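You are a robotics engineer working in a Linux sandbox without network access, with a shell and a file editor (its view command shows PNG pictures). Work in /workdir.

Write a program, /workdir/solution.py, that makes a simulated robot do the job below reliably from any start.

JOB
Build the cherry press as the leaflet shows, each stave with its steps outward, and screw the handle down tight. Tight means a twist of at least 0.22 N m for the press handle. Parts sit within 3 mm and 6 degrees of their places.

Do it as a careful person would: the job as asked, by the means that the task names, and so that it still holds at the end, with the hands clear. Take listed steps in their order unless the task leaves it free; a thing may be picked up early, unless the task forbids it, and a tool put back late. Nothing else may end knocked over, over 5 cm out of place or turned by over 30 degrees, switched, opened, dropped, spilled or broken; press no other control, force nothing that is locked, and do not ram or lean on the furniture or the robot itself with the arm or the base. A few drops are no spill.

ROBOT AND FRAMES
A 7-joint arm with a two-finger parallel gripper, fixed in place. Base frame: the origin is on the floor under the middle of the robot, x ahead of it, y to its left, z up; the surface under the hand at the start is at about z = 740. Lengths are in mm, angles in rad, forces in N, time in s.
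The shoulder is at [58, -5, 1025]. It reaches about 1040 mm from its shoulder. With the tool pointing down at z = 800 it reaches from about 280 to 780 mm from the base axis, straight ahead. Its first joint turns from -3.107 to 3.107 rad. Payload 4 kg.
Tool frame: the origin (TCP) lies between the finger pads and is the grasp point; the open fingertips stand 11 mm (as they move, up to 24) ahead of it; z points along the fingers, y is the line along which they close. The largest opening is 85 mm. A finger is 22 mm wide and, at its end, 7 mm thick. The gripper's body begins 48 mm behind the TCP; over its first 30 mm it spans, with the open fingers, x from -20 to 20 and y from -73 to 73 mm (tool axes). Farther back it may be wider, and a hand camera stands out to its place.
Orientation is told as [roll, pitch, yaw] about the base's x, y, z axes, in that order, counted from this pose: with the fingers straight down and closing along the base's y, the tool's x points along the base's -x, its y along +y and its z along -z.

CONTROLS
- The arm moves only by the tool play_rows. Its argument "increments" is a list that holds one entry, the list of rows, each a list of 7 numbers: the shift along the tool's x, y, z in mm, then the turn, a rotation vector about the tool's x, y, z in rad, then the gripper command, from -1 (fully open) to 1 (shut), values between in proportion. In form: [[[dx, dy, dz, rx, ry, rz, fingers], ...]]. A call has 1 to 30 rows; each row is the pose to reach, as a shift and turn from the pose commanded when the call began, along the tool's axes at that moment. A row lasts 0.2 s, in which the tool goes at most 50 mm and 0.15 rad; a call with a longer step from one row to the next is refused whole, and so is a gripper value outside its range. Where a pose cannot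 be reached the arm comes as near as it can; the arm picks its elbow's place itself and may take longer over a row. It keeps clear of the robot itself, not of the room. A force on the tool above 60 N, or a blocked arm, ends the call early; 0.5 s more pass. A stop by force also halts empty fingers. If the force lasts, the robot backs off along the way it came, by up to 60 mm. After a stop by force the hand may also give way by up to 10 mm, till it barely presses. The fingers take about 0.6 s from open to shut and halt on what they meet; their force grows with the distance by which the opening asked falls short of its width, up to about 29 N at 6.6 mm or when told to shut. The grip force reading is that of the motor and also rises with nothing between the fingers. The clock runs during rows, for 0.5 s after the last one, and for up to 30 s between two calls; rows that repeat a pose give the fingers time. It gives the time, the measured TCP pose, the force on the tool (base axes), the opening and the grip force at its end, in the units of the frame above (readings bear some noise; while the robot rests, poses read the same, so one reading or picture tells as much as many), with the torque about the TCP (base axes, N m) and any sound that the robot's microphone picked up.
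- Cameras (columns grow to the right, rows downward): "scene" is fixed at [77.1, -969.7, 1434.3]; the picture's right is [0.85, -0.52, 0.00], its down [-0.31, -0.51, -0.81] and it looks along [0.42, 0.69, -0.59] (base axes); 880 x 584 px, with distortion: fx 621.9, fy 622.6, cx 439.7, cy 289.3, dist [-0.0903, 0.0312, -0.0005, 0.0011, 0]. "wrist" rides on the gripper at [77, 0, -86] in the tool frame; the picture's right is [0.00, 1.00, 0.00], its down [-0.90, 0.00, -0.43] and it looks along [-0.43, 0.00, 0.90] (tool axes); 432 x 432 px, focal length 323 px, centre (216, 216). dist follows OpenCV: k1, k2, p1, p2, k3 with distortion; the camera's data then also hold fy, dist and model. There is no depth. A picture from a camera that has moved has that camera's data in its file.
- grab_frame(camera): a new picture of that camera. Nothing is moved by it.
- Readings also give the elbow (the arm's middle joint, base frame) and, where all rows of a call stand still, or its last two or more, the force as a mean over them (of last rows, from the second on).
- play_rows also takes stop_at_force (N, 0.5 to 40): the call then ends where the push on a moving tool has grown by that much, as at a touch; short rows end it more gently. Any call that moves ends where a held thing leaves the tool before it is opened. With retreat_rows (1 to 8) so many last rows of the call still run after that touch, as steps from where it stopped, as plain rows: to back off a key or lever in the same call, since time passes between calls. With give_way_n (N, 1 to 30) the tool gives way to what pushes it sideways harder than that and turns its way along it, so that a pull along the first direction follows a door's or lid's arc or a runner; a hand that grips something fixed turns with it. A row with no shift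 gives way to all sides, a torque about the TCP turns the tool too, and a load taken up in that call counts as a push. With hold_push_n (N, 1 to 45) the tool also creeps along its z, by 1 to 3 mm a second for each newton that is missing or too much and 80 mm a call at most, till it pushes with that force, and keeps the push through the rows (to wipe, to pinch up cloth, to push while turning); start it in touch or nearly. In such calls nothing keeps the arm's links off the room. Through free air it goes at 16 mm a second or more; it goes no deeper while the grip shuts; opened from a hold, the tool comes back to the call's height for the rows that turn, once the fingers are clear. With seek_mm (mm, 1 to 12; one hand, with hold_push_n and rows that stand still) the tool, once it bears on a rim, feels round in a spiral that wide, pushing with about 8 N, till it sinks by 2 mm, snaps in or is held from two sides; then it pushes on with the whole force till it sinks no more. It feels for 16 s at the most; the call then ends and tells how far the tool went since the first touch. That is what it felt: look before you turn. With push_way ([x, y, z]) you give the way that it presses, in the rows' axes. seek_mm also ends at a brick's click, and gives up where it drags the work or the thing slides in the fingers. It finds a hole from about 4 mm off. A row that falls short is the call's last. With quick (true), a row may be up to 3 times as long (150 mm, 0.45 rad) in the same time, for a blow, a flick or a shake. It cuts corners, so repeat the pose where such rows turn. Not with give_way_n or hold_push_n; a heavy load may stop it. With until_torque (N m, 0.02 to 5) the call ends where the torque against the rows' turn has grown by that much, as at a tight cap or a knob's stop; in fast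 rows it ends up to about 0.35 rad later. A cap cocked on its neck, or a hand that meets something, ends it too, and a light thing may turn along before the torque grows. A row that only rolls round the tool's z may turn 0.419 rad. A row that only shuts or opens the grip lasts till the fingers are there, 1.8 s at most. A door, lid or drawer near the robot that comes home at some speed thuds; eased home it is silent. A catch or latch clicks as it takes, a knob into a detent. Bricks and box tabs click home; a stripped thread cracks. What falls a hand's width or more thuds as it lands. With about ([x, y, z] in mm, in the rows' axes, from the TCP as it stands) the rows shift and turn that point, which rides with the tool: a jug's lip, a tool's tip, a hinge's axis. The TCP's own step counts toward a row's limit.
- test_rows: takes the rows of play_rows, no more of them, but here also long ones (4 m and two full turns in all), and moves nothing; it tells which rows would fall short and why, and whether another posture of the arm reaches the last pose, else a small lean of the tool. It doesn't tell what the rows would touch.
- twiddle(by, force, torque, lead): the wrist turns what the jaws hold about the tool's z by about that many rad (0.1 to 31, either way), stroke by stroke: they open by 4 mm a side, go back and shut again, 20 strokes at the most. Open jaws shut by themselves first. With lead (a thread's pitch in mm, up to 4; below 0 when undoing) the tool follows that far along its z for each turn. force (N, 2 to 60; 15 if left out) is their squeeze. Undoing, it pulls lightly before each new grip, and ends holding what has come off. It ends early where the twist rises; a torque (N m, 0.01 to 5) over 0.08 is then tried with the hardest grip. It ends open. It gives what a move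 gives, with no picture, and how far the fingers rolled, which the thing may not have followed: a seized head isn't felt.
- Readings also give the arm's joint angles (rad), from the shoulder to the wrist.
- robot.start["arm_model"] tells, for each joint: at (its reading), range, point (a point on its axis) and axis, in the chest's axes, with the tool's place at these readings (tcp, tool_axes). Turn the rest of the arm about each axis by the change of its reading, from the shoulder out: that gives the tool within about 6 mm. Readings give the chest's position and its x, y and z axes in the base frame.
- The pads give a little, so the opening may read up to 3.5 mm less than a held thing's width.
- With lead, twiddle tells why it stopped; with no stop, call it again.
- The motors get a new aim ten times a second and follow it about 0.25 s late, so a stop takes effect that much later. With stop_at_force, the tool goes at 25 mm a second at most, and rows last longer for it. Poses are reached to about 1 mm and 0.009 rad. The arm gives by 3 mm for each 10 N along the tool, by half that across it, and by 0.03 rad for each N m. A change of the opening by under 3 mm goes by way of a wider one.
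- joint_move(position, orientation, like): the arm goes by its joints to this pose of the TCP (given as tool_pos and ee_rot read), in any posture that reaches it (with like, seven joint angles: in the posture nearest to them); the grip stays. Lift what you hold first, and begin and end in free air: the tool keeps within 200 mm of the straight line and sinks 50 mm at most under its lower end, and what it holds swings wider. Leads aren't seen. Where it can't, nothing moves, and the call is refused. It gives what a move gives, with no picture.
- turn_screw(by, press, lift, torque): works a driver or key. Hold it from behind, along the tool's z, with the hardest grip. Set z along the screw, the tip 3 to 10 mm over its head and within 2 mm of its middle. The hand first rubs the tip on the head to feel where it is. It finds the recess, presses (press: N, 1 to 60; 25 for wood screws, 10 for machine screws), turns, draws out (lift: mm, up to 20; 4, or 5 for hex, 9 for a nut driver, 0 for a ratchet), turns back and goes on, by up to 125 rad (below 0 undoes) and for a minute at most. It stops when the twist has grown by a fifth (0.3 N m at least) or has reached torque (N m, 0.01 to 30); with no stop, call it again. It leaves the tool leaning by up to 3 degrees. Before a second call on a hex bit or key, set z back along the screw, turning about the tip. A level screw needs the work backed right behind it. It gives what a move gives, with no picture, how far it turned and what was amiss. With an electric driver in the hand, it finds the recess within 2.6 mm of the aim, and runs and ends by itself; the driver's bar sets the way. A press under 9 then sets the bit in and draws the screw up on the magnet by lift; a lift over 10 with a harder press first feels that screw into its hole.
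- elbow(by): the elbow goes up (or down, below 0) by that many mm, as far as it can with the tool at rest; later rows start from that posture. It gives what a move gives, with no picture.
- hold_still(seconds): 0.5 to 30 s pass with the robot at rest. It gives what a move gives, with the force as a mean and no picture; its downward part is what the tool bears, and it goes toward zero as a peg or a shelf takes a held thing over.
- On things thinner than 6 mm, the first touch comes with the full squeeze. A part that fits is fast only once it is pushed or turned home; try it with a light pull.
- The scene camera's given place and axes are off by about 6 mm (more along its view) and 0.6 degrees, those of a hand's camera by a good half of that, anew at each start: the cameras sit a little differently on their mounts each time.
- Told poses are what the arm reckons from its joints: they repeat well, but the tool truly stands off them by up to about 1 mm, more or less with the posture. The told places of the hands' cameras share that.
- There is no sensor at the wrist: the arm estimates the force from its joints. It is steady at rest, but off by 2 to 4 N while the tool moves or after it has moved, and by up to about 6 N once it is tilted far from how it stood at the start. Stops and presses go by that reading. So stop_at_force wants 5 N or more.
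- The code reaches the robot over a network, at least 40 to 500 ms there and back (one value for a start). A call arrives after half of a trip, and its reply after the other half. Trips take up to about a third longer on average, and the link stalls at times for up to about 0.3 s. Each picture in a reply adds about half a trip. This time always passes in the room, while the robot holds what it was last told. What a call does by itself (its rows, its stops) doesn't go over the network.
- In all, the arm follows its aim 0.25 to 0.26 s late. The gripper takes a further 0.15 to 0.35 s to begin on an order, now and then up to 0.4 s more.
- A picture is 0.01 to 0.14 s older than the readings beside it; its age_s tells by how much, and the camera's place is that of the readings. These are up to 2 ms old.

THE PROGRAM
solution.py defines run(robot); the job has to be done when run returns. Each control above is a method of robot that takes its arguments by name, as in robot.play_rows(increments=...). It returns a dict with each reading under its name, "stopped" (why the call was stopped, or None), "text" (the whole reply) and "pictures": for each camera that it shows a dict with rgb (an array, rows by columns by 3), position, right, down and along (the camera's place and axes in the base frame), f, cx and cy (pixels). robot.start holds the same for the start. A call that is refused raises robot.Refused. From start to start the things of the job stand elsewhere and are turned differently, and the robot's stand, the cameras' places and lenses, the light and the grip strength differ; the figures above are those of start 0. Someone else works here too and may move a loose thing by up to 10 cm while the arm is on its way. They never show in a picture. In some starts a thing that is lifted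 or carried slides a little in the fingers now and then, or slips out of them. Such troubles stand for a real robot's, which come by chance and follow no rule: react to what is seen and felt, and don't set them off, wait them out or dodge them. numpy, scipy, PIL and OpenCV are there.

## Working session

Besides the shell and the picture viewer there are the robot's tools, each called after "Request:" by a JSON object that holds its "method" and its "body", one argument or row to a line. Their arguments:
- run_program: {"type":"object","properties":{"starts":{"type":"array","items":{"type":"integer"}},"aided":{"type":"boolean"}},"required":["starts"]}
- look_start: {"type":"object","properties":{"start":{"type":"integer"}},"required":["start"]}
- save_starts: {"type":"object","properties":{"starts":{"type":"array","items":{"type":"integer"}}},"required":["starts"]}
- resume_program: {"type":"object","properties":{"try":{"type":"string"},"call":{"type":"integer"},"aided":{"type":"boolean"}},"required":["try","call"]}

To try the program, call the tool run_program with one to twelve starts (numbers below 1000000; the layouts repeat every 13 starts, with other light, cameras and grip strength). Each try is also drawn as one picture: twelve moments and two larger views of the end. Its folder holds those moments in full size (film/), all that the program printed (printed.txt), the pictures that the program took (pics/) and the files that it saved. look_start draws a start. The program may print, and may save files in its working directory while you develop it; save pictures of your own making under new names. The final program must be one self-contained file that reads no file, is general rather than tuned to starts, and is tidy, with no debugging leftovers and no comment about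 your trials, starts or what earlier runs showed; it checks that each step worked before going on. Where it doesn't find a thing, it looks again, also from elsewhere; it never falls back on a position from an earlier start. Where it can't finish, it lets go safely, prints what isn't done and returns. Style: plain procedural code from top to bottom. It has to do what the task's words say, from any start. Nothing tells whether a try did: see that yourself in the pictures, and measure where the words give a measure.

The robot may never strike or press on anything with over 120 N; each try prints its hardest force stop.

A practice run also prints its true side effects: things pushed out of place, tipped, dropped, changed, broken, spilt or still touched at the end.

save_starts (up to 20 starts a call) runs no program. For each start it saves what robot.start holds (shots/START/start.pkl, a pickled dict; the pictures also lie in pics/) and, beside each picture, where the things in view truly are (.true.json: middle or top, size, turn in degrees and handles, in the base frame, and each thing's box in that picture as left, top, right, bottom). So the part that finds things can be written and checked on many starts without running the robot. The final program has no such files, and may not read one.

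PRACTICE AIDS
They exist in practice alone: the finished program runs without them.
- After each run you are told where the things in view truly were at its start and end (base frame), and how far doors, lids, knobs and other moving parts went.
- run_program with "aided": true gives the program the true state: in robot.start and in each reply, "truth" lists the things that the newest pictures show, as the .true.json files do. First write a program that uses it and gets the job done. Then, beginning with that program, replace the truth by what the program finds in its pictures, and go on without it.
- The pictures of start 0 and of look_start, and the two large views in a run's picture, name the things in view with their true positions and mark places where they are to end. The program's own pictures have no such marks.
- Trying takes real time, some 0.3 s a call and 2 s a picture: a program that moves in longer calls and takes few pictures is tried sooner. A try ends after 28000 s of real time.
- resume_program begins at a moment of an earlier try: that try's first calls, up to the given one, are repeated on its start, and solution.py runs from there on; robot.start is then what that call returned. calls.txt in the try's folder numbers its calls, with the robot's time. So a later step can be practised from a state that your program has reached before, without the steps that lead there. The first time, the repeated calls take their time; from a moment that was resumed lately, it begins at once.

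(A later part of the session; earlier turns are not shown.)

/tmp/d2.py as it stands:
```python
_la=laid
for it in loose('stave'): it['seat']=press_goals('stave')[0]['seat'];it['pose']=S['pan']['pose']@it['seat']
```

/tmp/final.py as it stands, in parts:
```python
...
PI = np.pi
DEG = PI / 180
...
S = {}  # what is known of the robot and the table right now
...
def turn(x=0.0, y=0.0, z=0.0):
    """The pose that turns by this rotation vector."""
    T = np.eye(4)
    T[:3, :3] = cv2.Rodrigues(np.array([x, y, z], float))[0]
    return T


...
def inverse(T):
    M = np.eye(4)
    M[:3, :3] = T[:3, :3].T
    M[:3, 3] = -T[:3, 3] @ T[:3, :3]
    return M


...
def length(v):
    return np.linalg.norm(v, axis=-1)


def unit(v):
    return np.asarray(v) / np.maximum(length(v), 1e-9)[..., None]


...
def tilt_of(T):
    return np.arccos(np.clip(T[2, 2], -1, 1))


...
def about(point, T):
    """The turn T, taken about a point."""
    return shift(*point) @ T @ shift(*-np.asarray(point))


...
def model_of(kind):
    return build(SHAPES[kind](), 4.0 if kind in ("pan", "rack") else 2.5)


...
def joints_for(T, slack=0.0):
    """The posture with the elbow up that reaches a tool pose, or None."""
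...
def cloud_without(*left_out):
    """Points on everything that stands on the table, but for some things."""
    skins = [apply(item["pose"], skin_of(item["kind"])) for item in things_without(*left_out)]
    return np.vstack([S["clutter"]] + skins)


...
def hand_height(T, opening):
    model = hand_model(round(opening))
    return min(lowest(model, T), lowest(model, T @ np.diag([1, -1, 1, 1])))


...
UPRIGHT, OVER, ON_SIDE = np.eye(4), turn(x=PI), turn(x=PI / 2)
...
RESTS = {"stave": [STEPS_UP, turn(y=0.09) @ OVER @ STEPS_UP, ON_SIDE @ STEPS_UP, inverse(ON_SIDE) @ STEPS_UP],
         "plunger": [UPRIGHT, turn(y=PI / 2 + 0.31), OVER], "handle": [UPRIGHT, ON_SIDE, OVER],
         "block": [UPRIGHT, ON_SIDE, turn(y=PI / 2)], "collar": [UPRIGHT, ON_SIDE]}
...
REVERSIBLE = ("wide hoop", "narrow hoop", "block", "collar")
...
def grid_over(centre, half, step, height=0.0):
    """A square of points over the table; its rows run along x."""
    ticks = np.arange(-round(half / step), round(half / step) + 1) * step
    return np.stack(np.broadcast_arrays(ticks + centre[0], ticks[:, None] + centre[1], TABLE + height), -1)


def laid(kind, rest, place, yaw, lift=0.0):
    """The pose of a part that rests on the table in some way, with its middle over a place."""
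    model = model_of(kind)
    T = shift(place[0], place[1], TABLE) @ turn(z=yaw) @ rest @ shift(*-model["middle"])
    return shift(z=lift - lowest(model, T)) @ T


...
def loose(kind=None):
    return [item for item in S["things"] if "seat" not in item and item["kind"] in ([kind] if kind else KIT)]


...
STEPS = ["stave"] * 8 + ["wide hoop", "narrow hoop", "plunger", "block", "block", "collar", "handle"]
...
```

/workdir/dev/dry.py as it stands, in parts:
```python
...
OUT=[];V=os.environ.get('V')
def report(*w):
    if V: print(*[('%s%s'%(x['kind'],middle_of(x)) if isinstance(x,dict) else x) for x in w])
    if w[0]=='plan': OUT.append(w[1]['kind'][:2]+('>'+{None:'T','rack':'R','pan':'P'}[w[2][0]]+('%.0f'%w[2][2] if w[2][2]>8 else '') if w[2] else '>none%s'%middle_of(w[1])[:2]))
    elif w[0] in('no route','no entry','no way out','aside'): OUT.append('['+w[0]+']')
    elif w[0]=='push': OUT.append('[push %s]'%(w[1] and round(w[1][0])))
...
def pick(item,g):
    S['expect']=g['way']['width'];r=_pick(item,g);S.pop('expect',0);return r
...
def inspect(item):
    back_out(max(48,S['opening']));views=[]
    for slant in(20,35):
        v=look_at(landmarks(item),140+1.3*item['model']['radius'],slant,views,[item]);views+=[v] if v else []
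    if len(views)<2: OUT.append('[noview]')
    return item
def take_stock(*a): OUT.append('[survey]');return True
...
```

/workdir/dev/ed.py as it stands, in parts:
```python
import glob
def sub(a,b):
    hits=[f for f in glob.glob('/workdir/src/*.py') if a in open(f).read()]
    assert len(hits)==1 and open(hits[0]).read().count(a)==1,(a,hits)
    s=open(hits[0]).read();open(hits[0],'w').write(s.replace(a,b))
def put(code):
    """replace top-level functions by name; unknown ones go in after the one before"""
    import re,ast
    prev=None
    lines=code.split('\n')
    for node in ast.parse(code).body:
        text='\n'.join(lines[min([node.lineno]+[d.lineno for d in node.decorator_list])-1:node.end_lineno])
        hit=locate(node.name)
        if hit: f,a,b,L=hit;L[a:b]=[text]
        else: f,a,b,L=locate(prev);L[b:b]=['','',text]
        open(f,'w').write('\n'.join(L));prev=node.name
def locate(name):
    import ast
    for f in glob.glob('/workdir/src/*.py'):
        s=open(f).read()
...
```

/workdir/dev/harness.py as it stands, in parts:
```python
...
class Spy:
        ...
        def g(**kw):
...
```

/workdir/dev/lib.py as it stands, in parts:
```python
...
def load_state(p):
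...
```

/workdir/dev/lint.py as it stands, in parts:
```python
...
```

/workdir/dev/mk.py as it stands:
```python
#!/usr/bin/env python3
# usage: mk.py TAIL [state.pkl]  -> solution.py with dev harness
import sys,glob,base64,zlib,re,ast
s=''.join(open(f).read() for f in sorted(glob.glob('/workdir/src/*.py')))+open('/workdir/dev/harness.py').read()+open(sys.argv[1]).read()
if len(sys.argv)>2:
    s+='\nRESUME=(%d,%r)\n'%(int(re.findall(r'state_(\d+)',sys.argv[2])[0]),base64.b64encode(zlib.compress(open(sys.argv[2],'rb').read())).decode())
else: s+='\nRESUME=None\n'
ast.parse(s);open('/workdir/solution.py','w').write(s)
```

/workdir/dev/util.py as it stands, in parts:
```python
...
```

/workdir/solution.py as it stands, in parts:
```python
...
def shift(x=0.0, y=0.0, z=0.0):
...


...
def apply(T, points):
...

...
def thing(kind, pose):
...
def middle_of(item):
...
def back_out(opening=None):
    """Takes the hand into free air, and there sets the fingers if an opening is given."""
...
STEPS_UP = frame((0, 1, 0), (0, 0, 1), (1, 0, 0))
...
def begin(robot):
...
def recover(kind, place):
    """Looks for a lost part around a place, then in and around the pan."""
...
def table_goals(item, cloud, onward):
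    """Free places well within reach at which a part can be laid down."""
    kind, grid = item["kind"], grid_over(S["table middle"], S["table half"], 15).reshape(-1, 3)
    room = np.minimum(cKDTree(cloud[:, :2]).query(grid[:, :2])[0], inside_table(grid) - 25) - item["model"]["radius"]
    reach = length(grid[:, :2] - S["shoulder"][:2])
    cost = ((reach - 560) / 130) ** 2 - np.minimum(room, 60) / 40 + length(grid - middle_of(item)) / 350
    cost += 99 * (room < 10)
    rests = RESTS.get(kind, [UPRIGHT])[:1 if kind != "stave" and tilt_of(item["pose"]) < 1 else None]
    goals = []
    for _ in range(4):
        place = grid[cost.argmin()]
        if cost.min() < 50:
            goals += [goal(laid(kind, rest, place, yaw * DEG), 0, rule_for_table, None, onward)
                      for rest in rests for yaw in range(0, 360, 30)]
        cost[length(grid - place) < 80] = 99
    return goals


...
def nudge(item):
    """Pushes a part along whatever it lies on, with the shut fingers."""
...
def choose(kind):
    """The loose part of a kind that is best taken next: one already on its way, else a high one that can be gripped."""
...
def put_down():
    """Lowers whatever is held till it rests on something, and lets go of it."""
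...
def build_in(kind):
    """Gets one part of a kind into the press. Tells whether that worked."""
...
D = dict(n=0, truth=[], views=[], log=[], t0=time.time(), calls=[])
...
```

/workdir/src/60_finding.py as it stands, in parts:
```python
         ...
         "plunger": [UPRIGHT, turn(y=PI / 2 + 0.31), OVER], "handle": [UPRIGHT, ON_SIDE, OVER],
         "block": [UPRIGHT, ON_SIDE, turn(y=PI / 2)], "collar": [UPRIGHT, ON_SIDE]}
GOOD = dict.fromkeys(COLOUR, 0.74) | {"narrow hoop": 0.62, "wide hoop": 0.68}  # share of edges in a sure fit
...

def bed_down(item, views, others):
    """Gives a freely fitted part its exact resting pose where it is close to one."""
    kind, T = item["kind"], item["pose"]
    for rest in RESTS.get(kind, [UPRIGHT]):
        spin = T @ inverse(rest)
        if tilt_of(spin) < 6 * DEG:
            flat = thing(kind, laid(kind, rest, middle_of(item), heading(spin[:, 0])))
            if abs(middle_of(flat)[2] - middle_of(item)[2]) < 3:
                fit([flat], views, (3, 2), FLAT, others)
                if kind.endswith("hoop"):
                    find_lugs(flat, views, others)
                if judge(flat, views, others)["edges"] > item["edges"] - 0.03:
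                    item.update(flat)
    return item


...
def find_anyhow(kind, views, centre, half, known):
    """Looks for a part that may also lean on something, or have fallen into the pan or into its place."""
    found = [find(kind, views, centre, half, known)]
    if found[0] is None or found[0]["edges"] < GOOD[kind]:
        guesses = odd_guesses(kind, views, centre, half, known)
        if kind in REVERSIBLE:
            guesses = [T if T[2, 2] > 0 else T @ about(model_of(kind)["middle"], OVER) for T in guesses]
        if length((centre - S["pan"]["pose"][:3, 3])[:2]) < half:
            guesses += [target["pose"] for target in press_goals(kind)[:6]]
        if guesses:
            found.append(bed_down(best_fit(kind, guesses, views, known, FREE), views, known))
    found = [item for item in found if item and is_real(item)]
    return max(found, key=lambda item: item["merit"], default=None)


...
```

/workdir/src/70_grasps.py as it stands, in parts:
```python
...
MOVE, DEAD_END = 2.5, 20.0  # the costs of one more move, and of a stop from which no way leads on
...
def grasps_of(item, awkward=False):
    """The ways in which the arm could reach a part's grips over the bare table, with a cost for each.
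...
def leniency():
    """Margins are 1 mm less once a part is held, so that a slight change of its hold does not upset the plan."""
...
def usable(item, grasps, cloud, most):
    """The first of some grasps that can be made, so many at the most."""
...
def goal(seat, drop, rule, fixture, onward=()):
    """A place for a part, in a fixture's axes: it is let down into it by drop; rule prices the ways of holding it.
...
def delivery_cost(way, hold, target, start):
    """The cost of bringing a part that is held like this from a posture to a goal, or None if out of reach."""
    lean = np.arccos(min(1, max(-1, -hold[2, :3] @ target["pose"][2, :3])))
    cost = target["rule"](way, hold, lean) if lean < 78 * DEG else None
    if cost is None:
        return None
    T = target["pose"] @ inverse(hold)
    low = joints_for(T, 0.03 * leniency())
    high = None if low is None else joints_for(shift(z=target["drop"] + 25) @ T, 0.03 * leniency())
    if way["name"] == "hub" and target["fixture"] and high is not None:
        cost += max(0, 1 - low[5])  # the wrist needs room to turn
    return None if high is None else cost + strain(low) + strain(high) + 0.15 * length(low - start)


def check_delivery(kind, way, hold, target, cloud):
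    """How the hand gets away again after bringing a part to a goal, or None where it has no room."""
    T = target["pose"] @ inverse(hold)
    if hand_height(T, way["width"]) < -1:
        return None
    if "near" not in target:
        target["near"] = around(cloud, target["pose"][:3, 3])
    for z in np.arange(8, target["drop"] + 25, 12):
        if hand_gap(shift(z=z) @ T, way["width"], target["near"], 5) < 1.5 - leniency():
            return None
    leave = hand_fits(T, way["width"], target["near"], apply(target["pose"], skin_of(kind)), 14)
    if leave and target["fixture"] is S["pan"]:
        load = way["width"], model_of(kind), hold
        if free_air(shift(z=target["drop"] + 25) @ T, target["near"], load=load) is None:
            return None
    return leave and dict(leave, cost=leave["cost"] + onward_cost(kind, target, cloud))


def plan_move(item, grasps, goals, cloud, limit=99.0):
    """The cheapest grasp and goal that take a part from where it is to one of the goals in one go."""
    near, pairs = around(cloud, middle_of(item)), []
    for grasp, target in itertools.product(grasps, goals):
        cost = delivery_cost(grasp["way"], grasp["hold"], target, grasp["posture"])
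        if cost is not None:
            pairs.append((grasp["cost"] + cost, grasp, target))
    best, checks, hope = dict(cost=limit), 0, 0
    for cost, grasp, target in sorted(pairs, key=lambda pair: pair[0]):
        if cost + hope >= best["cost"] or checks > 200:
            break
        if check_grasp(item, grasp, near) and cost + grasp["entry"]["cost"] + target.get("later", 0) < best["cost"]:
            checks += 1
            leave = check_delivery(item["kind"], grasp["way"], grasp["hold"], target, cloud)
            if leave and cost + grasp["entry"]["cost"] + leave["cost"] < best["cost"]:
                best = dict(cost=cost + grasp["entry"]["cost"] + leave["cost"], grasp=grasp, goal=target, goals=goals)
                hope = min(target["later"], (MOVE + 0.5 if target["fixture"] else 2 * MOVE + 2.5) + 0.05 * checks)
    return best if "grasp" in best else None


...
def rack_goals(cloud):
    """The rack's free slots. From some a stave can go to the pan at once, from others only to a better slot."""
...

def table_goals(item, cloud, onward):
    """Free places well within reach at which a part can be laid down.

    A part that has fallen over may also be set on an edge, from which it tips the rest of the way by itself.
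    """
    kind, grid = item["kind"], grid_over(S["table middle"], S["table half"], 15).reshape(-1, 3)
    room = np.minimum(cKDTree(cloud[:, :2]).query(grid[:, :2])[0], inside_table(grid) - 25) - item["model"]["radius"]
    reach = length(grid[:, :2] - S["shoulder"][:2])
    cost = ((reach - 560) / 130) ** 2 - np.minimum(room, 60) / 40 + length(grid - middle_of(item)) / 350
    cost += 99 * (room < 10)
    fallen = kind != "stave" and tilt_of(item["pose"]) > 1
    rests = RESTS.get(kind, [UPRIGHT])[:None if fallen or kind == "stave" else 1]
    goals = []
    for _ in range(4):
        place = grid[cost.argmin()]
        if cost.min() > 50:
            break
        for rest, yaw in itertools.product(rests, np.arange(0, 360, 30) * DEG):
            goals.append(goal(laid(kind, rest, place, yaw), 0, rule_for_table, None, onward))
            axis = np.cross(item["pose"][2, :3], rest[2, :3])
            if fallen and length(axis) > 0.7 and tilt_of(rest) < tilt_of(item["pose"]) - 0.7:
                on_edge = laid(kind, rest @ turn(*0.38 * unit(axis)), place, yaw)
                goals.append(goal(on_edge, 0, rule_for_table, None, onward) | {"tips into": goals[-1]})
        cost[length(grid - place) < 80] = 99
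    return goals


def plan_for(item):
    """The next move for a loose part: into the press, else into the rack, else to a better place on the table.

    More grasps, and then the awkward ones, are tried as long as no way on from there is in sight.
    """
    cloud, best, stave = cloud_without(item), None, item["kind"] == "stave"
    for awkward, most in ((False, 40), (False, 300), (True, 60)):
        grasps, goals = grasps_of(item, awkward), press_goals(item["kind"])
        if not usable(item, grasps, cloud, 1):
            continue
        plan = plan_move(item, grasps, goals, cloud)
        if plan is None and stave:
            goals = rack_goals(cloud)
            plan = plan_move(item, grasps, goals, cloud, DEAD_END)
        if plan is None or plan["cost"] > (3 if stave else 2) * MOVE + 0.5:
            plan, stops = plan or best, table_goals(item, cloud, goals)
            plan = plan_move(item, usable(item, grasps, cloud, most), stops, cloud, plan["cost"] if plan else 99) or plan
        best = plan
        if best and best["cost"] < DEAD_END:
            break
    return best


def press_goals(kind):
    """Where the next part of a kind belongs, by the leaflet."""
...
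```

```bash
cd /workdir && export OMP_NUM_THREADS=1 && cat > /tmp/e.py <<'EOF'
exec(open('/workdir/dev/ed.py').read())
sub('''        for rest, yaw in itertools.product(rests, np.arange(0, 360, 30) * DEG):
            goals.append(goal(laid(kind, rest, place, yaw), 0, rule_for_table, None, onward))
            axis = np.cross(item["pose"][2, :3], rest[2, :3])
            if fallen and length(axis) > 0.7 and tilt_of(rest) < tilt_of(item["pose"]) - 0.7:
                on_edge = laid(kind, rest @ turn(*0.38 * unit(axis)), place, yaw)
                goals.append(goal(on_edge, 0, rule_for_table, None, onward) | {"tips into": goals[-1]})
''','''        goals += goals_at(place, item, onward)
''')
sub('''    fallen = kind != "stave" and tilt_of(item["pose"]) > 1
    rests = RESTS.get(kind, [UPRIGHT])[:None if fallen or kind == "stave" else 1]
''','')
sub('''    """Free places well within reach at which a part can be laid down.

    A part that has fallen over may also be set on an edge, from which it tips the rest of the way by itself.
    """
    kind, grid = item["kind"], grid_over(''','''    """Free places well within reach at which a part can be laid down."""
    grid = grid_over(''')
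sub('''def table_goals(''','''def goals_at(place, item, onward):
    """The ways to lay a part down at a place.

    One that has fallen over is righted step by step. It may be set on an edge, from which it tips by itself.
    """
    kind, goals = item["kind"], []
    fallen = kind != "stave" and tilt_of(item["pose"]) > 1
    for rest in RESTS.get(kind, [UPRIGHT])[:None if fallen or kind == "stave" else 1]:
        later, axis = onward + goals * fallen, np.cross(item["pose"][2, :3], rest[2, :3])
        for yaw in np.arange(0, 360, 30) * DEG:
            goals.append(goal(laid(kind, rest, place, yaw), 0, rule_for_table, None, later))
            if fallen and length(axis) > 0.7 and tilt_of(rest) < tilt_of(item["pose"]) - 0.7:
                on_edge = laid(kind, rest @ turn(*0.38 * unit(axis)), place, yaw)
                goals.append(goal(on_edge, 0, rule_for_table, None, later) | {"tips into": goals[-1]})
    return goals


def table_goals(''')
sub('''def bed_down(item, views, others):
    """Gives a freely fitted part its exact resting pose where it is close to one."""
    kind, T = item["kind"], item["pose"]
''','''def plainest_pose(kind, T):
    """Of the poses in which a part would look the same, the one that is nearest to one of its rests."""
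    spins = [turn(z=angle * DEG) for angle in range(0, 360, 3 if kind in ("plunger", "collar") else 180)]
    flips = [UPRIGHT, about(model_of(kind)["middle"], OVER)] if kind in REVERSIBLE else [UPRIGHT]
    ups = np.array(RESTS.get(kind, [UPRIGHT]))[:, 2, :3]
    return max((T @ flip @ spin for flip in flips for spin in spins), key=lambda pose: max(ups @ pose[2, :3]))


def bed_down(item, views, others):
    """Gives a freely fitted part its exact resting pose where it is close to one."""
    if has_fallen(item):
        item["pose"] = plainest_pose(item["kind"], item["pose"])
    kind, T = item["kind"], item["pose"]
''')
sub('''def plainest_pose(''','''def has_fallen(item):
    return item["kind"] != "stave" and tilt_of(item["pose"]) > 1


def plainest_pose(''')
sub('''    kind, goals = item["kind"], []
    fallen = kind != "stave" and tilt_of(item["pose"]) > 1
''','''    kind, fallen, goals = item["kind"], has_fallen(item), []
''')
sub('''        if kind in REVERSIBLE:
            guesses = [T if T[2, 2] > 0 else T @ about(model_of(kind)["middle"], OVER) for T in guesses]
''','')
sub('"block": [UPRIGHT, ON_SIDE, turn(y=PI / 2)]','"block": [UPRIGHT, turn(y=PI / 2), ON_SIDE]')
EOF
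python3 /tmp/e.py; cp /tmp/d2.py dev/dry2.py; for a in "L0 1" "L3 3" "L4 4" "L8 5" "L9 6" "L10 7" "L12 8"; do set -- $a; echo lay/$1.pkl $2; done | UP=0 timeout 570 xargs -P2 -n2 python3 dev/dry.py; rm dev/dry2.py
```

```text
Traceback (most recent call last):
  File "/workdir/dev/dry.py", line 43, in <module>
    if not build_in(kind):
           ~~~~~~~~^^^^^^
  File "/workdir/src/90_main.py", line 94, in build_in
    advance(item)
    ~~~~~~~^^^^^^
  File "/workdir/src/90_main.py", line 48, in advance
    plan, on_spindle = plan_for(item), length((middle_of(item) - S["pan"]["pose"][:3, 3])[:2]) < 4
                       ~~~~~~~~^^^^^^
  File "/workdir/src/70_grasps.py", line 325, in plan_for
    plan, stops = plan or best, table_goals(item, cloud, goals)
                                ~~~~~~~~~~~^^^^^^^^^^^^^^^^^^^^
  File "/workdir/src/70_grasps.py", line 305, in table_goals
    goals += goals_at(place, item, onward)
             ~~~~~~~~^^^^^^^^^^^^^^^^^^^^^
  File "/workdir/src/70_grasps.py", line 284, in goals_at
    later, axis = onward + goals * fallen, np.cross(item["pose"][2, :3], rest[2, :3])
                           ~~~~~~^~~~~~~~
TypeError: can't multiply sequence by non-int of type 'numpy.bool'
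Traceback (most recent call last):
  File "/workdir/dev/dry.py", line 43, in <module>
    if not build_in(kind):
           ~~~~~~~~^^^^^^
  File "/workdir/src/90_main.py", line 94, in build_in
    advance(item)
    ~~~~~~~^^^^^^
  File "/workdir/src/90_main.py", line 48, in advance
    plan, on_spindle = plan_for(item), length((middle_of(item) - S["pan"]["pose"][:3, 3])[:2]) < 4
                       ~~~~~~~~^^^^^^
  File "/workdir/src/70_grasps.py", line 325, in plan_for
    plan, stops = plan or best, table_goals(item, cloud, goals)
                                ~~~~~~~~~~~^^^^^^^^^^^^^^^^^^^^
  File "/workdir/src/70_grasps.py", line 305, in table_goals
    goals += goals_at(place, item, onward)
             ~~~~~~~~^^^^^^^^^^^^^^^^^^^^^
  File "/workdir/src/70_grasps.py", line 284, in goals_at
    later, axis = onward + goals * fallen, np.cross(item["pose"][2, :3], rest[2, :3])
                           ~~~~~~^~~~~~~~
TypeError: can't multiply sequence by non-int of type 'numpy.bool'
Traceback (most recent call last):
  File "/workdir/dev/dry.py", line 43, in <module>
    if not build_in(kind):
           ~~~~~~~~^^^^^^
  File "/workdir/src/90_main.py", line 94, in build_in
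    advance(item)
    ~~~~~~~^^^^^^
  File "/workdir/src/90_main.py", line 48, in advance
    plan, on_spindle = plan_for(item), length((middle_of(item) - S["pan"]["pose"][:3, 3])[:2]) < 4
                       ~~~~~~~~^^^^^^
  File "/workdir/src/70_grasps.py", line 325, in plan_for
    plan, stops = plan or best, table_goals(item, cloud, goals)
                                ~~~~~~~~~~~^^^^^^^^^^^^^^^^^^^^
  File "/workdir/src/70_grasps.py", line 305, in table_goals
    goals += goals_at(place, item, onward)
             ~~~~~~~~^^^^^^^^^^^^^^^^^^^^^
  File "/workdir/src/70_grasps.py", line 284, in goals_at
    later, axis = onward + goals * fallen, np.cross(item["pose"][2, :3], rest[2, :3])
                           ~~~~~~^~~~~~~~
TypeError: can't multiply sequence by non-int of type 'numpy.bool'
Traceback (most recent call last):
  File "/workdir/dev/dry.py", line 43, in <module>
    if not build_in(kind):
           ~~~~~~~~^^^^^^
  File "/workdir/src/90_main.py", line 94, in build_in
    advance(item)
    ~~~~~~~^^^^^^
  File "/workdir/src/90_main.py", line 48, in advance
    plan, on_spindle = plan_for(item), length((middle_of(item) - S["pan"]["pose"][:3, 3])[:2]) < 4
                       ~~~~~~~~^^^^^^
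  File "/workdir/src/70_grasps.py", line 325, in plan_for
    plan, stops = plan or best, table_goals(item, cloud, goals)
                                ~~~~~~~~~~~^^^^^^^^^^^^^^^^^^^^
  File "/workdir/src/70_grasps.py", line 305, in table_goals
    goals += goals_at(place, item, onward)
             ~~~~~~~~^^^^^^^^^^^^^^^^^^^^^
  File "/workdir/src/70_grasps.py", line 284, in goals_at
    later, axis = onward + goals * fallen, np.cross(item["pose"][2, :3], rest[2, :3])
                           ~~~~~~^~~~~~~~
TypeError: can't multiply sequence by non-int of type 'numpy.bool'
Traceback (most recent call last):
  File "/workdir/dev/dry.py", line 43, in <module>
    if not build_in(kind):
           ~~~~~~~~^^^^^^
  File "/workdir/src/90_main.py", line 94, in build_in
    advance(item)
    ~~~~~~~^^^^^^
  File "/workdir/src/90_main.py", line 48, in advance
    plan, on_spindle = plan_for(item), length((middle_of(item) - S["pan"]["pose"][:3, 3])[:2]) < 4
                       ~~~~~~~~^^^^^^
  File "/workdir/src/70_grasps.py", line 325, in plan_for
    plan, stops = plan or best, table_goals(item, cloud, goals)
                                ~~~~~~~~~~~^^^^^^^^^^^^^^^^^^^^
  File "/workdir/src/70_grasps.py", line 305, in table_goals
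    goals += goals_at(place, item, onward)
             ~~~~~~~~^^^^^^^^^^^^^^^^^^^^^
  File "/workdir/src/70_grasps.py", line 284, in goals_at
    later, axis = onward + goals * fallen, np.cross(item["pose"][2, :3], rest[2, :3])
                           ~~~~~~^~~~~~~~
TypeError: can't multiply sequence by non-int of type 'numpy.bool'
Traceback (most recent call last):
  File "/workdir/dev/dry.py", line 43, in <module>
    if not build_in(kind):
           ~~~~~~~~^^^^^^
  File "/workdir/src/90_main.py", line 94, in build_in
    advance(item)
    ~~~~~~~^^^^^^
  File "/workdir/src/90_main.py", line 48, in advance
    plan, on_spindle = plan_for(item), length((middle_of(item) - S["pan"]["pose"][:3, 3])[:2]) < 4
                       ~~~~~~~~^^^^^^
  File "/workdir/src/70_grasps.py", line 325, in plan_for
    plan, stops = plan or best, table_goals(item, cloud, goals)
                                ~~~~~~~~~~~^^^^^^^^^^^^^^^^^^^^
  File "/workdir/src/70_grasps.py", line 305, in table_goals
    goals += goals_at(place, item, onward)
             ~~~~~~~~^^^^^^^^^^^^^^^^^^^^^
  File "/workdir/src/70_grasps.py", line 284, in goals_at
    later, axis = onward + goals * fallen, np.cross(item["pose"][2, :3], rest[2, :3])
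                           ~~~~~~^~~~~~~~
TypeError: can't multiply sequence by non-int of type 'numpy.bool'
Traceback (most recent call last):
  File "/workdir/dev/dry.py", line 43, in <module>
    if not build_in(kind):
           ~~~~~~~~^^^^^^
  File "/workdir/src/90_main.py", line 94, in build_in
    advance(item)
    ~~~~~~~^^^^^^
  File "/workdir/src/90_main.py", line 48, in advance
    plan, on_spindle = plan_for(item), length((middle_of(item) - S["pan"]["pose"][:3, 3])[:2]) < 4
                       ~~~~~~~~^^^^^^
  File "/workdir/src/70_grasps.py", line 325, in plan_for
    plan, stops = plan or best, table_goals(item, cloud, goals)
                                ~~~~~~~~~~~^^^^^^^^^^^^^^^^^^^^
  File "/workdir/src/70_grasps.py", line 305, in table_goals
    goals += goals_at(place, item, onward)
             ~~~~~~~~^^^^^^^^^^^^^^^^^^^^^
  File "/workdir/src/70_grasps.py", line 284, in goals_at
    later, axis = onward + goals * fallen, np.cross(item["pose"][2, :3], rest[2, :3])
                           ~~~~~~^~~~~~~~
TypeError: can't multiply sequence by non-int of type 'numpy.bool'
```

```bash
cd /workdir && export OMP_NUM_THREADS=1 && cat > /tmp/e.py <<'EOF'
exec(open('/workdir/dev/ed.py').read())
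sub('onward + goals * fallen,','onward + goals if fallen else onward,')
EOF
python3 /tmp/e.py; cat >> /tmp/d2.py <<'EOF'
_deliver=deliver
def deliver(goals):
    t,l=_deliver(goals);S['last']=t;return t,l
_letgo=let_go
def let_go(l):
    it=S['held'];_letgo(l)
    if S.get('last') and 'tips into' in S['last']: it['pose']=S['last']['tips into']['pose'];OUT.append('(tip)')
EOF
cp /tmp/d2.py dev/dry2.py; for a in "L0 1" "L3 3" "L4 4" "L8 5" "L9 6" "L10 7" "L12 8"; do set -- $a; echo lay/$1.pkl $2; done | UP=0 timeout 570 xargs -P2 -n2 python3 dev/dry.py 2>&1 | tail -12; rm dev/dry2.py
```

```text
L0.pkl 1 FAIL plunger 291s wi>P na>T na>P pl>T12 [no way out] pl>T pl>T pl>T pl>T pl>T pl>T pl>T pl>T pl>T pl>T [survey] [survey] [survey]
L3.pkl 3 FAIL plunger 354s wi>P na>T na>P pl>T8 pl>T pl>T pl>T pl>T pl>T pl>T pl>T pl>T pl>T pl>T [survey] [survey] [survey]
L8.pkl 5 FAIL handle 196s wi>P na>P pl>P bl>P bl>P co>P ha>T13 ha>T11 (tip) ha>T8 ha>T8 ha>T8 ha>T8 ha>T8 ha>T8 ha>T8 ha>T8 ha>T8 [survey] [survey] [survey]
```

```bash
cd /workdir && export OMP_NUM_THREADS=1 && pkill -f dry.py; cat > /tmp/e.py <<'EOF'
exec(open('/workdir/dev/ed.py').read())
sub('''                hope = min(target["later"], (MOVE + 0.5 if target["fixture"] else 2 * MOVE + 2.5) + 0.05 * checks)''',
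'''                least = 2 * MOVE + 2.5 if item["kind"] == "stave" and not target["fixture"] else MOVE + 0.5
                hope = min(target["later"], least + 0.05 * checks)''')
put('''def plan_for(item):
    """The next move for a loose part: into the press, else into the rack, else to a better place on the table.

    The awkward grasps are tried only where the others lead nowhere.
    """
    cloud, best, stave = cloud_without(item), None, item["kind"] == "stave"
    for awkward in (False, True):
        grasps, goals = grasps_of(item, awkward), press_goals(item["kind"])
        if not usable(item, grasps, cloud, 1):
            continue
        plan = plan_move(item, grasps, goals, cloud)
        if plan is None and stave:
            goals = rack_goals(cloud)
            plan = plan_move(item, grasps, goals, cloud, DEAD_END)
        best = plan or best
        if best is None or best["cost"] > (3 if stave else 2) * MOVE + 0.5:
            grasps, stops = usable(item, grasps, cloud, 300 if has_fallen(item) else 40), table_goals(item, cloud, goals)
            higher = [stop for stop in stops if has_fallen(item) and tilt_of(stop["pose"]) < tilt_of(item["pose"]) - 0.7]
            plan = plan_move(item, grasps, higher, cloud, best["cost"] if best else DEAD_END)
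            best = plan or plan_move(item, grasps, stops, cloud, best["cost"] if best else 99) or best
        if best and best["cost"] < DEAD_END:
            break
    return best
''')
EOF
python3 /tmp/e.py; cp /tmp/d2.py dev/dry2.py; for a in "L0 1" "L3 3" "L4 4" "L8 5" "L9 6" "L10 7" "L12 8"; do set -- $a; echo lay/$1.pkl $2; done | UP=0 timeout 570 xargs -P2 -n2 python3 dev/dry.py 2>&1 | tail -12; rm dev/dry2.py
```

```text
L0.pkl 1 OK 152s wi>P na>T na>P pl>T12 [no way out] pl>T pl>T pl>P bl>P bl>P co>T (tip) co>P ha>T15 ha>T10 (tip) ha>T ha>P
```

```bash
cd /workdir && export OMP_NUM_THREADS=1 && pgrep -af dry.py; pkill -f dry.py; cat > /tmp/d.py <<'EOF'
exec(open('/workdir/dev/lib.py').read())
import cProfile,pstats
load_state('lay/L3.pkl')
for it in loose('stave'): it['seat']=press_goals('stave')[0]['seat'];it['pose']=S['pan']['pose']@it['seat']
kind,k=sys.argv[1],int(sys.argv[2])
it=loose(kind)[0];it['pose']=laid(kind,RESTS[kind][k],(650,-150),1.0)
pr=cProfile.Profile();pr.enable();p=plan_for(it);pr.disable();print(kind,k,p['cost'],tilt_of(p['goal']['pose']))
import io;o=io.StringIO();pstats.Stats(pr,stream=o).sort_stats('cumtime').print_stats(12);print('\n'.join(l[:20]+l[29:38]+l[l.rfind('('):] for l in o.getvalue().split('\n') if 'src/' in l))
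EOF
timeout 400 python3 /tmp/d.py plunger 1 & timeout 400 python3 /tmp/d.py handle 2; wait
```

```text
handle 2 10.762250892231572 1.9507963267948965
        1    0.001    7.169  (plan_for)
     44/2    0.063    6.664  (plan_move)
  812/201    0.004    6.470  (check_delivery)
    90/26    0.012    6.236  (onward_cost)
       43    0.335    2.739  (grasps_of)
   193728    0.607    2.489  (delivery_cost)
    61156    1.010    2.292  (joints_for)
     2105    0.046    1.272  (check_grasp)
   116122    0.150    0.984  (turn)
     4966    0.615    0.898  (gap_to)
      452    0.005    0.895  (hand_fits)
     3805    0.004    0.884  (hand_gap)
plunger 1 6.443518603580699 0.38
        1    0.001   16.115  (plan_for)
     19/2    0.081   15.531  (plan_move)
    82/27    0.004   15.378  (check_delivery)
    90/18    0.014   15.272  (onward_cost)
   139764    0.899   12.070  (delivery_cost)
   217585    4.112    9.588  (joints_for)
   428128    0.543    3.573  (turn)
       18    0.333    2.663  (grasps_of)
   160063    0.736    1.212  (strain)
```

```bash
cd /workdir && export OMP_NUM_THREADS=1 && cp /tmp/d2.py dev/dry2.py; echo "import faulthandler;faulthandler.dump_traceback_later(200,exit=True)" >> dev/dry2.py; for a in "L3 3" "L4 4"; do set -- $a; (UP=0 V=1 python3 -u dev/dry.py lay/$1.pkl $2 2>&1 | grep -v "^hold\|^down\|^pregr\|^fixt\|^left" | cut -c1-140 | tail -22 > /tmp/o_$1.txt) & done; wait; cat /tmp/o_L3.txt /tmp/o_L4.txt; rm dev/dry2.py
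```

```text
plan wide hoop[653. -79. 748.] ('pan', 'lug', np.float64(0.8384589479332453))
plan narrow hoop[691. 120. 748.] (None, 'wall', np.float64(3.8583268636050105))
plan narrow hoop[203. 607. 748.] ('pan', 'lug', np.float64(0.6160839435812079))
plan plunger[789. -18. 790.] (None, 'stem', np.float64(7.844861353307685))
plan plunger[653.  -8. 773.] (None, 'stem', np.float64(4.562265616933199))
plan plunger[638.   7. 790.] ('pan', 'stem', np.float64(0.10995374491700408))
plan block[165. 456. 758.] (None, 'faces', np.float64(26.29856513226019))
plan block[143. 442. 758.] (None, 'faces', np.float64(26.283185307179586))
Timeout (0:03:20)!
Thread 0x00007f113df23780 (most recent call first):
  File "/workdir/src/50_paths.py", line 20 in gap_to
  File "/workdir/src/50_paths.py", line 30 in hand_gap
  File "/workdir/src/70_grasps.py", line 101 in hand_fits
  File "/workdir/src/70_grasps.py", line 131 in check_grasp
  File "/workdir/src/70_grasps.py", line 212 in plan_move
  File "/workdir/src/70_grasps.py", line 159 in onward_cost
  File "/workdir/src/70_grasps.py", line 198 in check_delivery
  File "/workdir/src/70_grasps.py", line 214 in plan_move
  File "/workdir/src/70_grasps.py", line 330 in plan_for
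  File "/workdir/src/90_main.py", line 48 in advance
  File "/workdir/src/90_main.py", line 94 in build_in
  File "/workdir/dev/dry.py", line 43 in <module>
plan plunger[ 565. -265.  790.] ('pan', 'stem', np.float64(0.1274468421557475))
plan block[352. 257. 758.] (None, 'faces', np.float64(26.396431270048474))
plan block[385. 425. 758.] (None, 'faces', np.float64(26.292927637375627))
plan block[385. 440. 758.] (None, 'faces', np.float64(26.283185307179586))
Timeout (0:03:20)!
Thread 0x00007f2f1589e780 (most recent call first):
  File "/workdir/src/40_arm.py", line 24 in joints_for
  File "/workdir/src/70_grasps.py", line 88 in <genexpr>
  File "/workdir/src/70_grasps.py", line 88 in way_out
  File "/workdir/src/70_grasps.py", line 102 in hand_fits
  File "/workdir/src/70_grasps.py", line 131 in check_grasp
  File "/workdir/src/70_grasps.py", line 212 in plan_move
  File "/workdir/src/70_grasps.py", line 159 in onward_cost
  File "/workdir/src/70_grasps.py", line 198 in check_delivery
  File "/workdir/src/70_grasps.py", line 214 in plan_move
  File "/workdir/src/70_grasps.py", line 159 in onward_cost
  File "/workdir/src/70_grasps.py", line 198 in check_delivery
  File "/workdir/src/70_grasps.py", line 214 in plan_move
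  File "/workdir/src/70_grasps.py", line 330 in plan_for
  File "/workdir/src/90_main.py", line 48 in advance
  File "/workdir/src/90_main.py", line 94 in build_in
  File "/workdir/dev/dry.py", line 43 in <module>
```

```bash
cd /workdir && export OMP_NUM_THREADS=1 && cat > /tmp/d.py <<'EOF'
exec(open('/workdir/dev/lib.py').read())
from collections import Counter
load_state('lay/L3.pkl')
for k in STEPS[:11]:
    it=loose(k)[0];it['seat']=press_goals(k)[0]['seat'];it['pose']=S['pan']['pose']@it['seat']
it=loose('block')[0];cloud=cloud_without(it)
for a in (0,1,2):
  it['pose']=laid('block',RESTS['block'][a],(600,-50),1.0);G=grasps_of(it)
  print(a,len(G),Counter(g['way']['name'] for g in usable(it,G,cloud,999)),'pan',(plan_move(it,G,press_goals('block'),cloud) or {}).get('cost'))
  for b in(0,1,2):
    goals=[goal(laid('block',RESTS['block'][b],(600,-50),y*DEG),0,rule_for_table,None) for y in range(0,360,30)]
    t=time.time();p=plan_move(it,G,goals,cloud);print('  ->',b,p and p['cost'],time.time()-t)
  t=time.time();p=plan_for(it);print(p['cost'],time.time()-t)
EOF
timeout 500 python3 /tmp/d.py
```

```text
0 127 Counter({'width': 126}) pan 0.25785449847345354
  -> 0 0.007079632679489611 0.14634203910827637
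  -> 1 1.18954825765849 0.05109763145446777
  -> 2 None 0.005455732345581055
0.25785449847345354 0.05482792854309082
1 204 Counter({'width': 104, 'faces': 52}) pan 4.536033767397308
  -> 0 None 0.04951214790344238
  -> 1 0.007079632679489611 0.23141026496887207
  -> 2 1.2763527011752558 0.035939693450927734
4.536033767397308 0.1026761531829834
2 82 Counter({'faces': 82}) pan None
  -> 0 None 0.004090309143066406
  -> 1 1.1855480322743177 0.03732013702392578
  -> 2 0.007079632679489856 0.09477496147155762
26.303441578773 52.48574137687683
```

```bash
cd /workdir && export OMP_NUM_THREADS=1 && cat > /tmp/e.py <<'EOF'
exec(open('/workdir/dev/ed.py').read())
sub('''    if hand_height(T, way["width"]) < -1:
        return None
''','')
sub('''    T = target["pose"] @ inverse(hold)
    low = joints_for(T, 0.03 * leniency())
''','''    T = target["pose"] @ inverse(hold)
    low = joints_for(T, 0.03 * leniency()) if target["fixture"] or hand_height(T, way["width"]) > -1 else None
''')
EOF
python3 /tmp/e.py; cp /tmp/d2.py dev/dry2.py; for a in "L0 1" "L3 3" "L4 4" "L8 5" "L9 6" "L10 7" "L12 8"; do set -- $a; echo lay/$1.pkl $2; done | UP=0 timeout 570 xargs -P2 -n2 python3 dev/dry.py 2>&1 | tail -12; rm dev/dry2.py
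```

```text
L3.pkl 3 OK 120s wi>P na>T na>P pl>T pl>T pl>P bl>T8 bl>P bl>P co>T (tip) co>P ha>T8 ha>T ha>P
L0.pkl 1 OK 123s wi>P na>T na>P pl>T12 [no way out] pl>T pl>T pl>P bl>P bl>P co>T (tip) co>P ha>T15 ha>T10 (tip) ha>T ha>P
L8.pkl 5 OK 20s wi>P na>P pl>P bl>P bl>P co>P ha>T11 (tip) ha>T ha>P
L4.pkl 4 OK 83s wi>P na>P pl>T8 pl>T pl>P bl>T8 bl>P bl>P co>P ha>P
L9.pkl 6 OK 98s wi>P na>P pl>T pl>T pl>P bl>P bl>P co>P ha>T ha>P
L10.pkl 7 OK 163s wi>T wi>P na>T na>P pl>T12 pl>T pl>T pl>P bl>T (tip) bl>P bl>T8 bl>P co>P ha>P
L12.pkl 8 OK 145s wi>P na>P pl>T8 pl>T pl>P bl>T10 bl>T bl>P bl>P co>T (tip) co>P ha>T13 ha>T10 (tip) ha>T ha>P
```

```bash
cd /workdir && export OMP_NUM_THREADS=1 && cat > dev/t4.py <<'EOF'
def _lay(item, attitudes, places=None, lift=0):
    kind = item['kind']
    if not inspect(item): return report('LAY lost')
    cloud = cloud_without(item)
    places = places or [apply(t['pose'], item['model']['middle']) for t in table_goals(thing(kind, shift(*middle_of(item))), cloud, [])[::12]][:2]
    goals = [goal(laid(kind, a, p, y * DEG, lift), 0, rule_for_table, None) for a in attitudes for p in places for y in range(0, 360, 30)]
    plan = plan_move(item, usable(item, grasps_of(item), cloud, 300), goals, cloud)
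    report('LAY', item, plan and plan['cost'])
    if plan and pick(item, plan['grasp']):
        t, l = deliver(goals)
        if t: let_go(l)
        put_down()
    if all(item is not o for o in S['things']): recover(kind, apply(S["tool"] @ S["in hand"], item["model"]["middle"]))
    item['moved'] = True
def dev_main(robot):
    begin(robot); take_stock(0); v = int(abs(robot.start['pictures']['scene']['position'][0]) * 10) % 2
    st = choose('stave'); _lay(st, [STEPS_UP], [middle_of(S['rack'])], 17.8)
    for k in range(2):
        if inspect(st): report('NUDGE', st); nudge(st)
    inspect(st); report('NUDGED', st)
    both = lambda a: [turn(x=a), turn(x=-a)]
    for kind, seq in (('plunger', [[turn(y=1.5)]]), ('block', [[turn(y=PI / 2)]]), ('block', [[turn(y=PI / 2)], both(PI / 2)]), ('collar', [[turn(x=1.45)]] * v), ('handle', [both(1.4), both(2.75)][:2 - v])):
        for a in seq: _lay(choose(kind), a)
        ok = build_in(kind); print(kind, ok, D['n'], end='; ')
        if not ok: break
    back_out(50); print(S['tight'])
EOF
python3 dev/mk.py dev/t4.py; python3 dev/lint.py solution.py | grep undef; (for s in 0 13; do for l in lay/L*.pkl; do echo $l $s; done; done | UP=0.9 nohup xargs -P2 -n2 timeout 700 python3 dev/dry.py > /tmp/dry2.txt 2>&1 &)
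```

```text
(no output)
```

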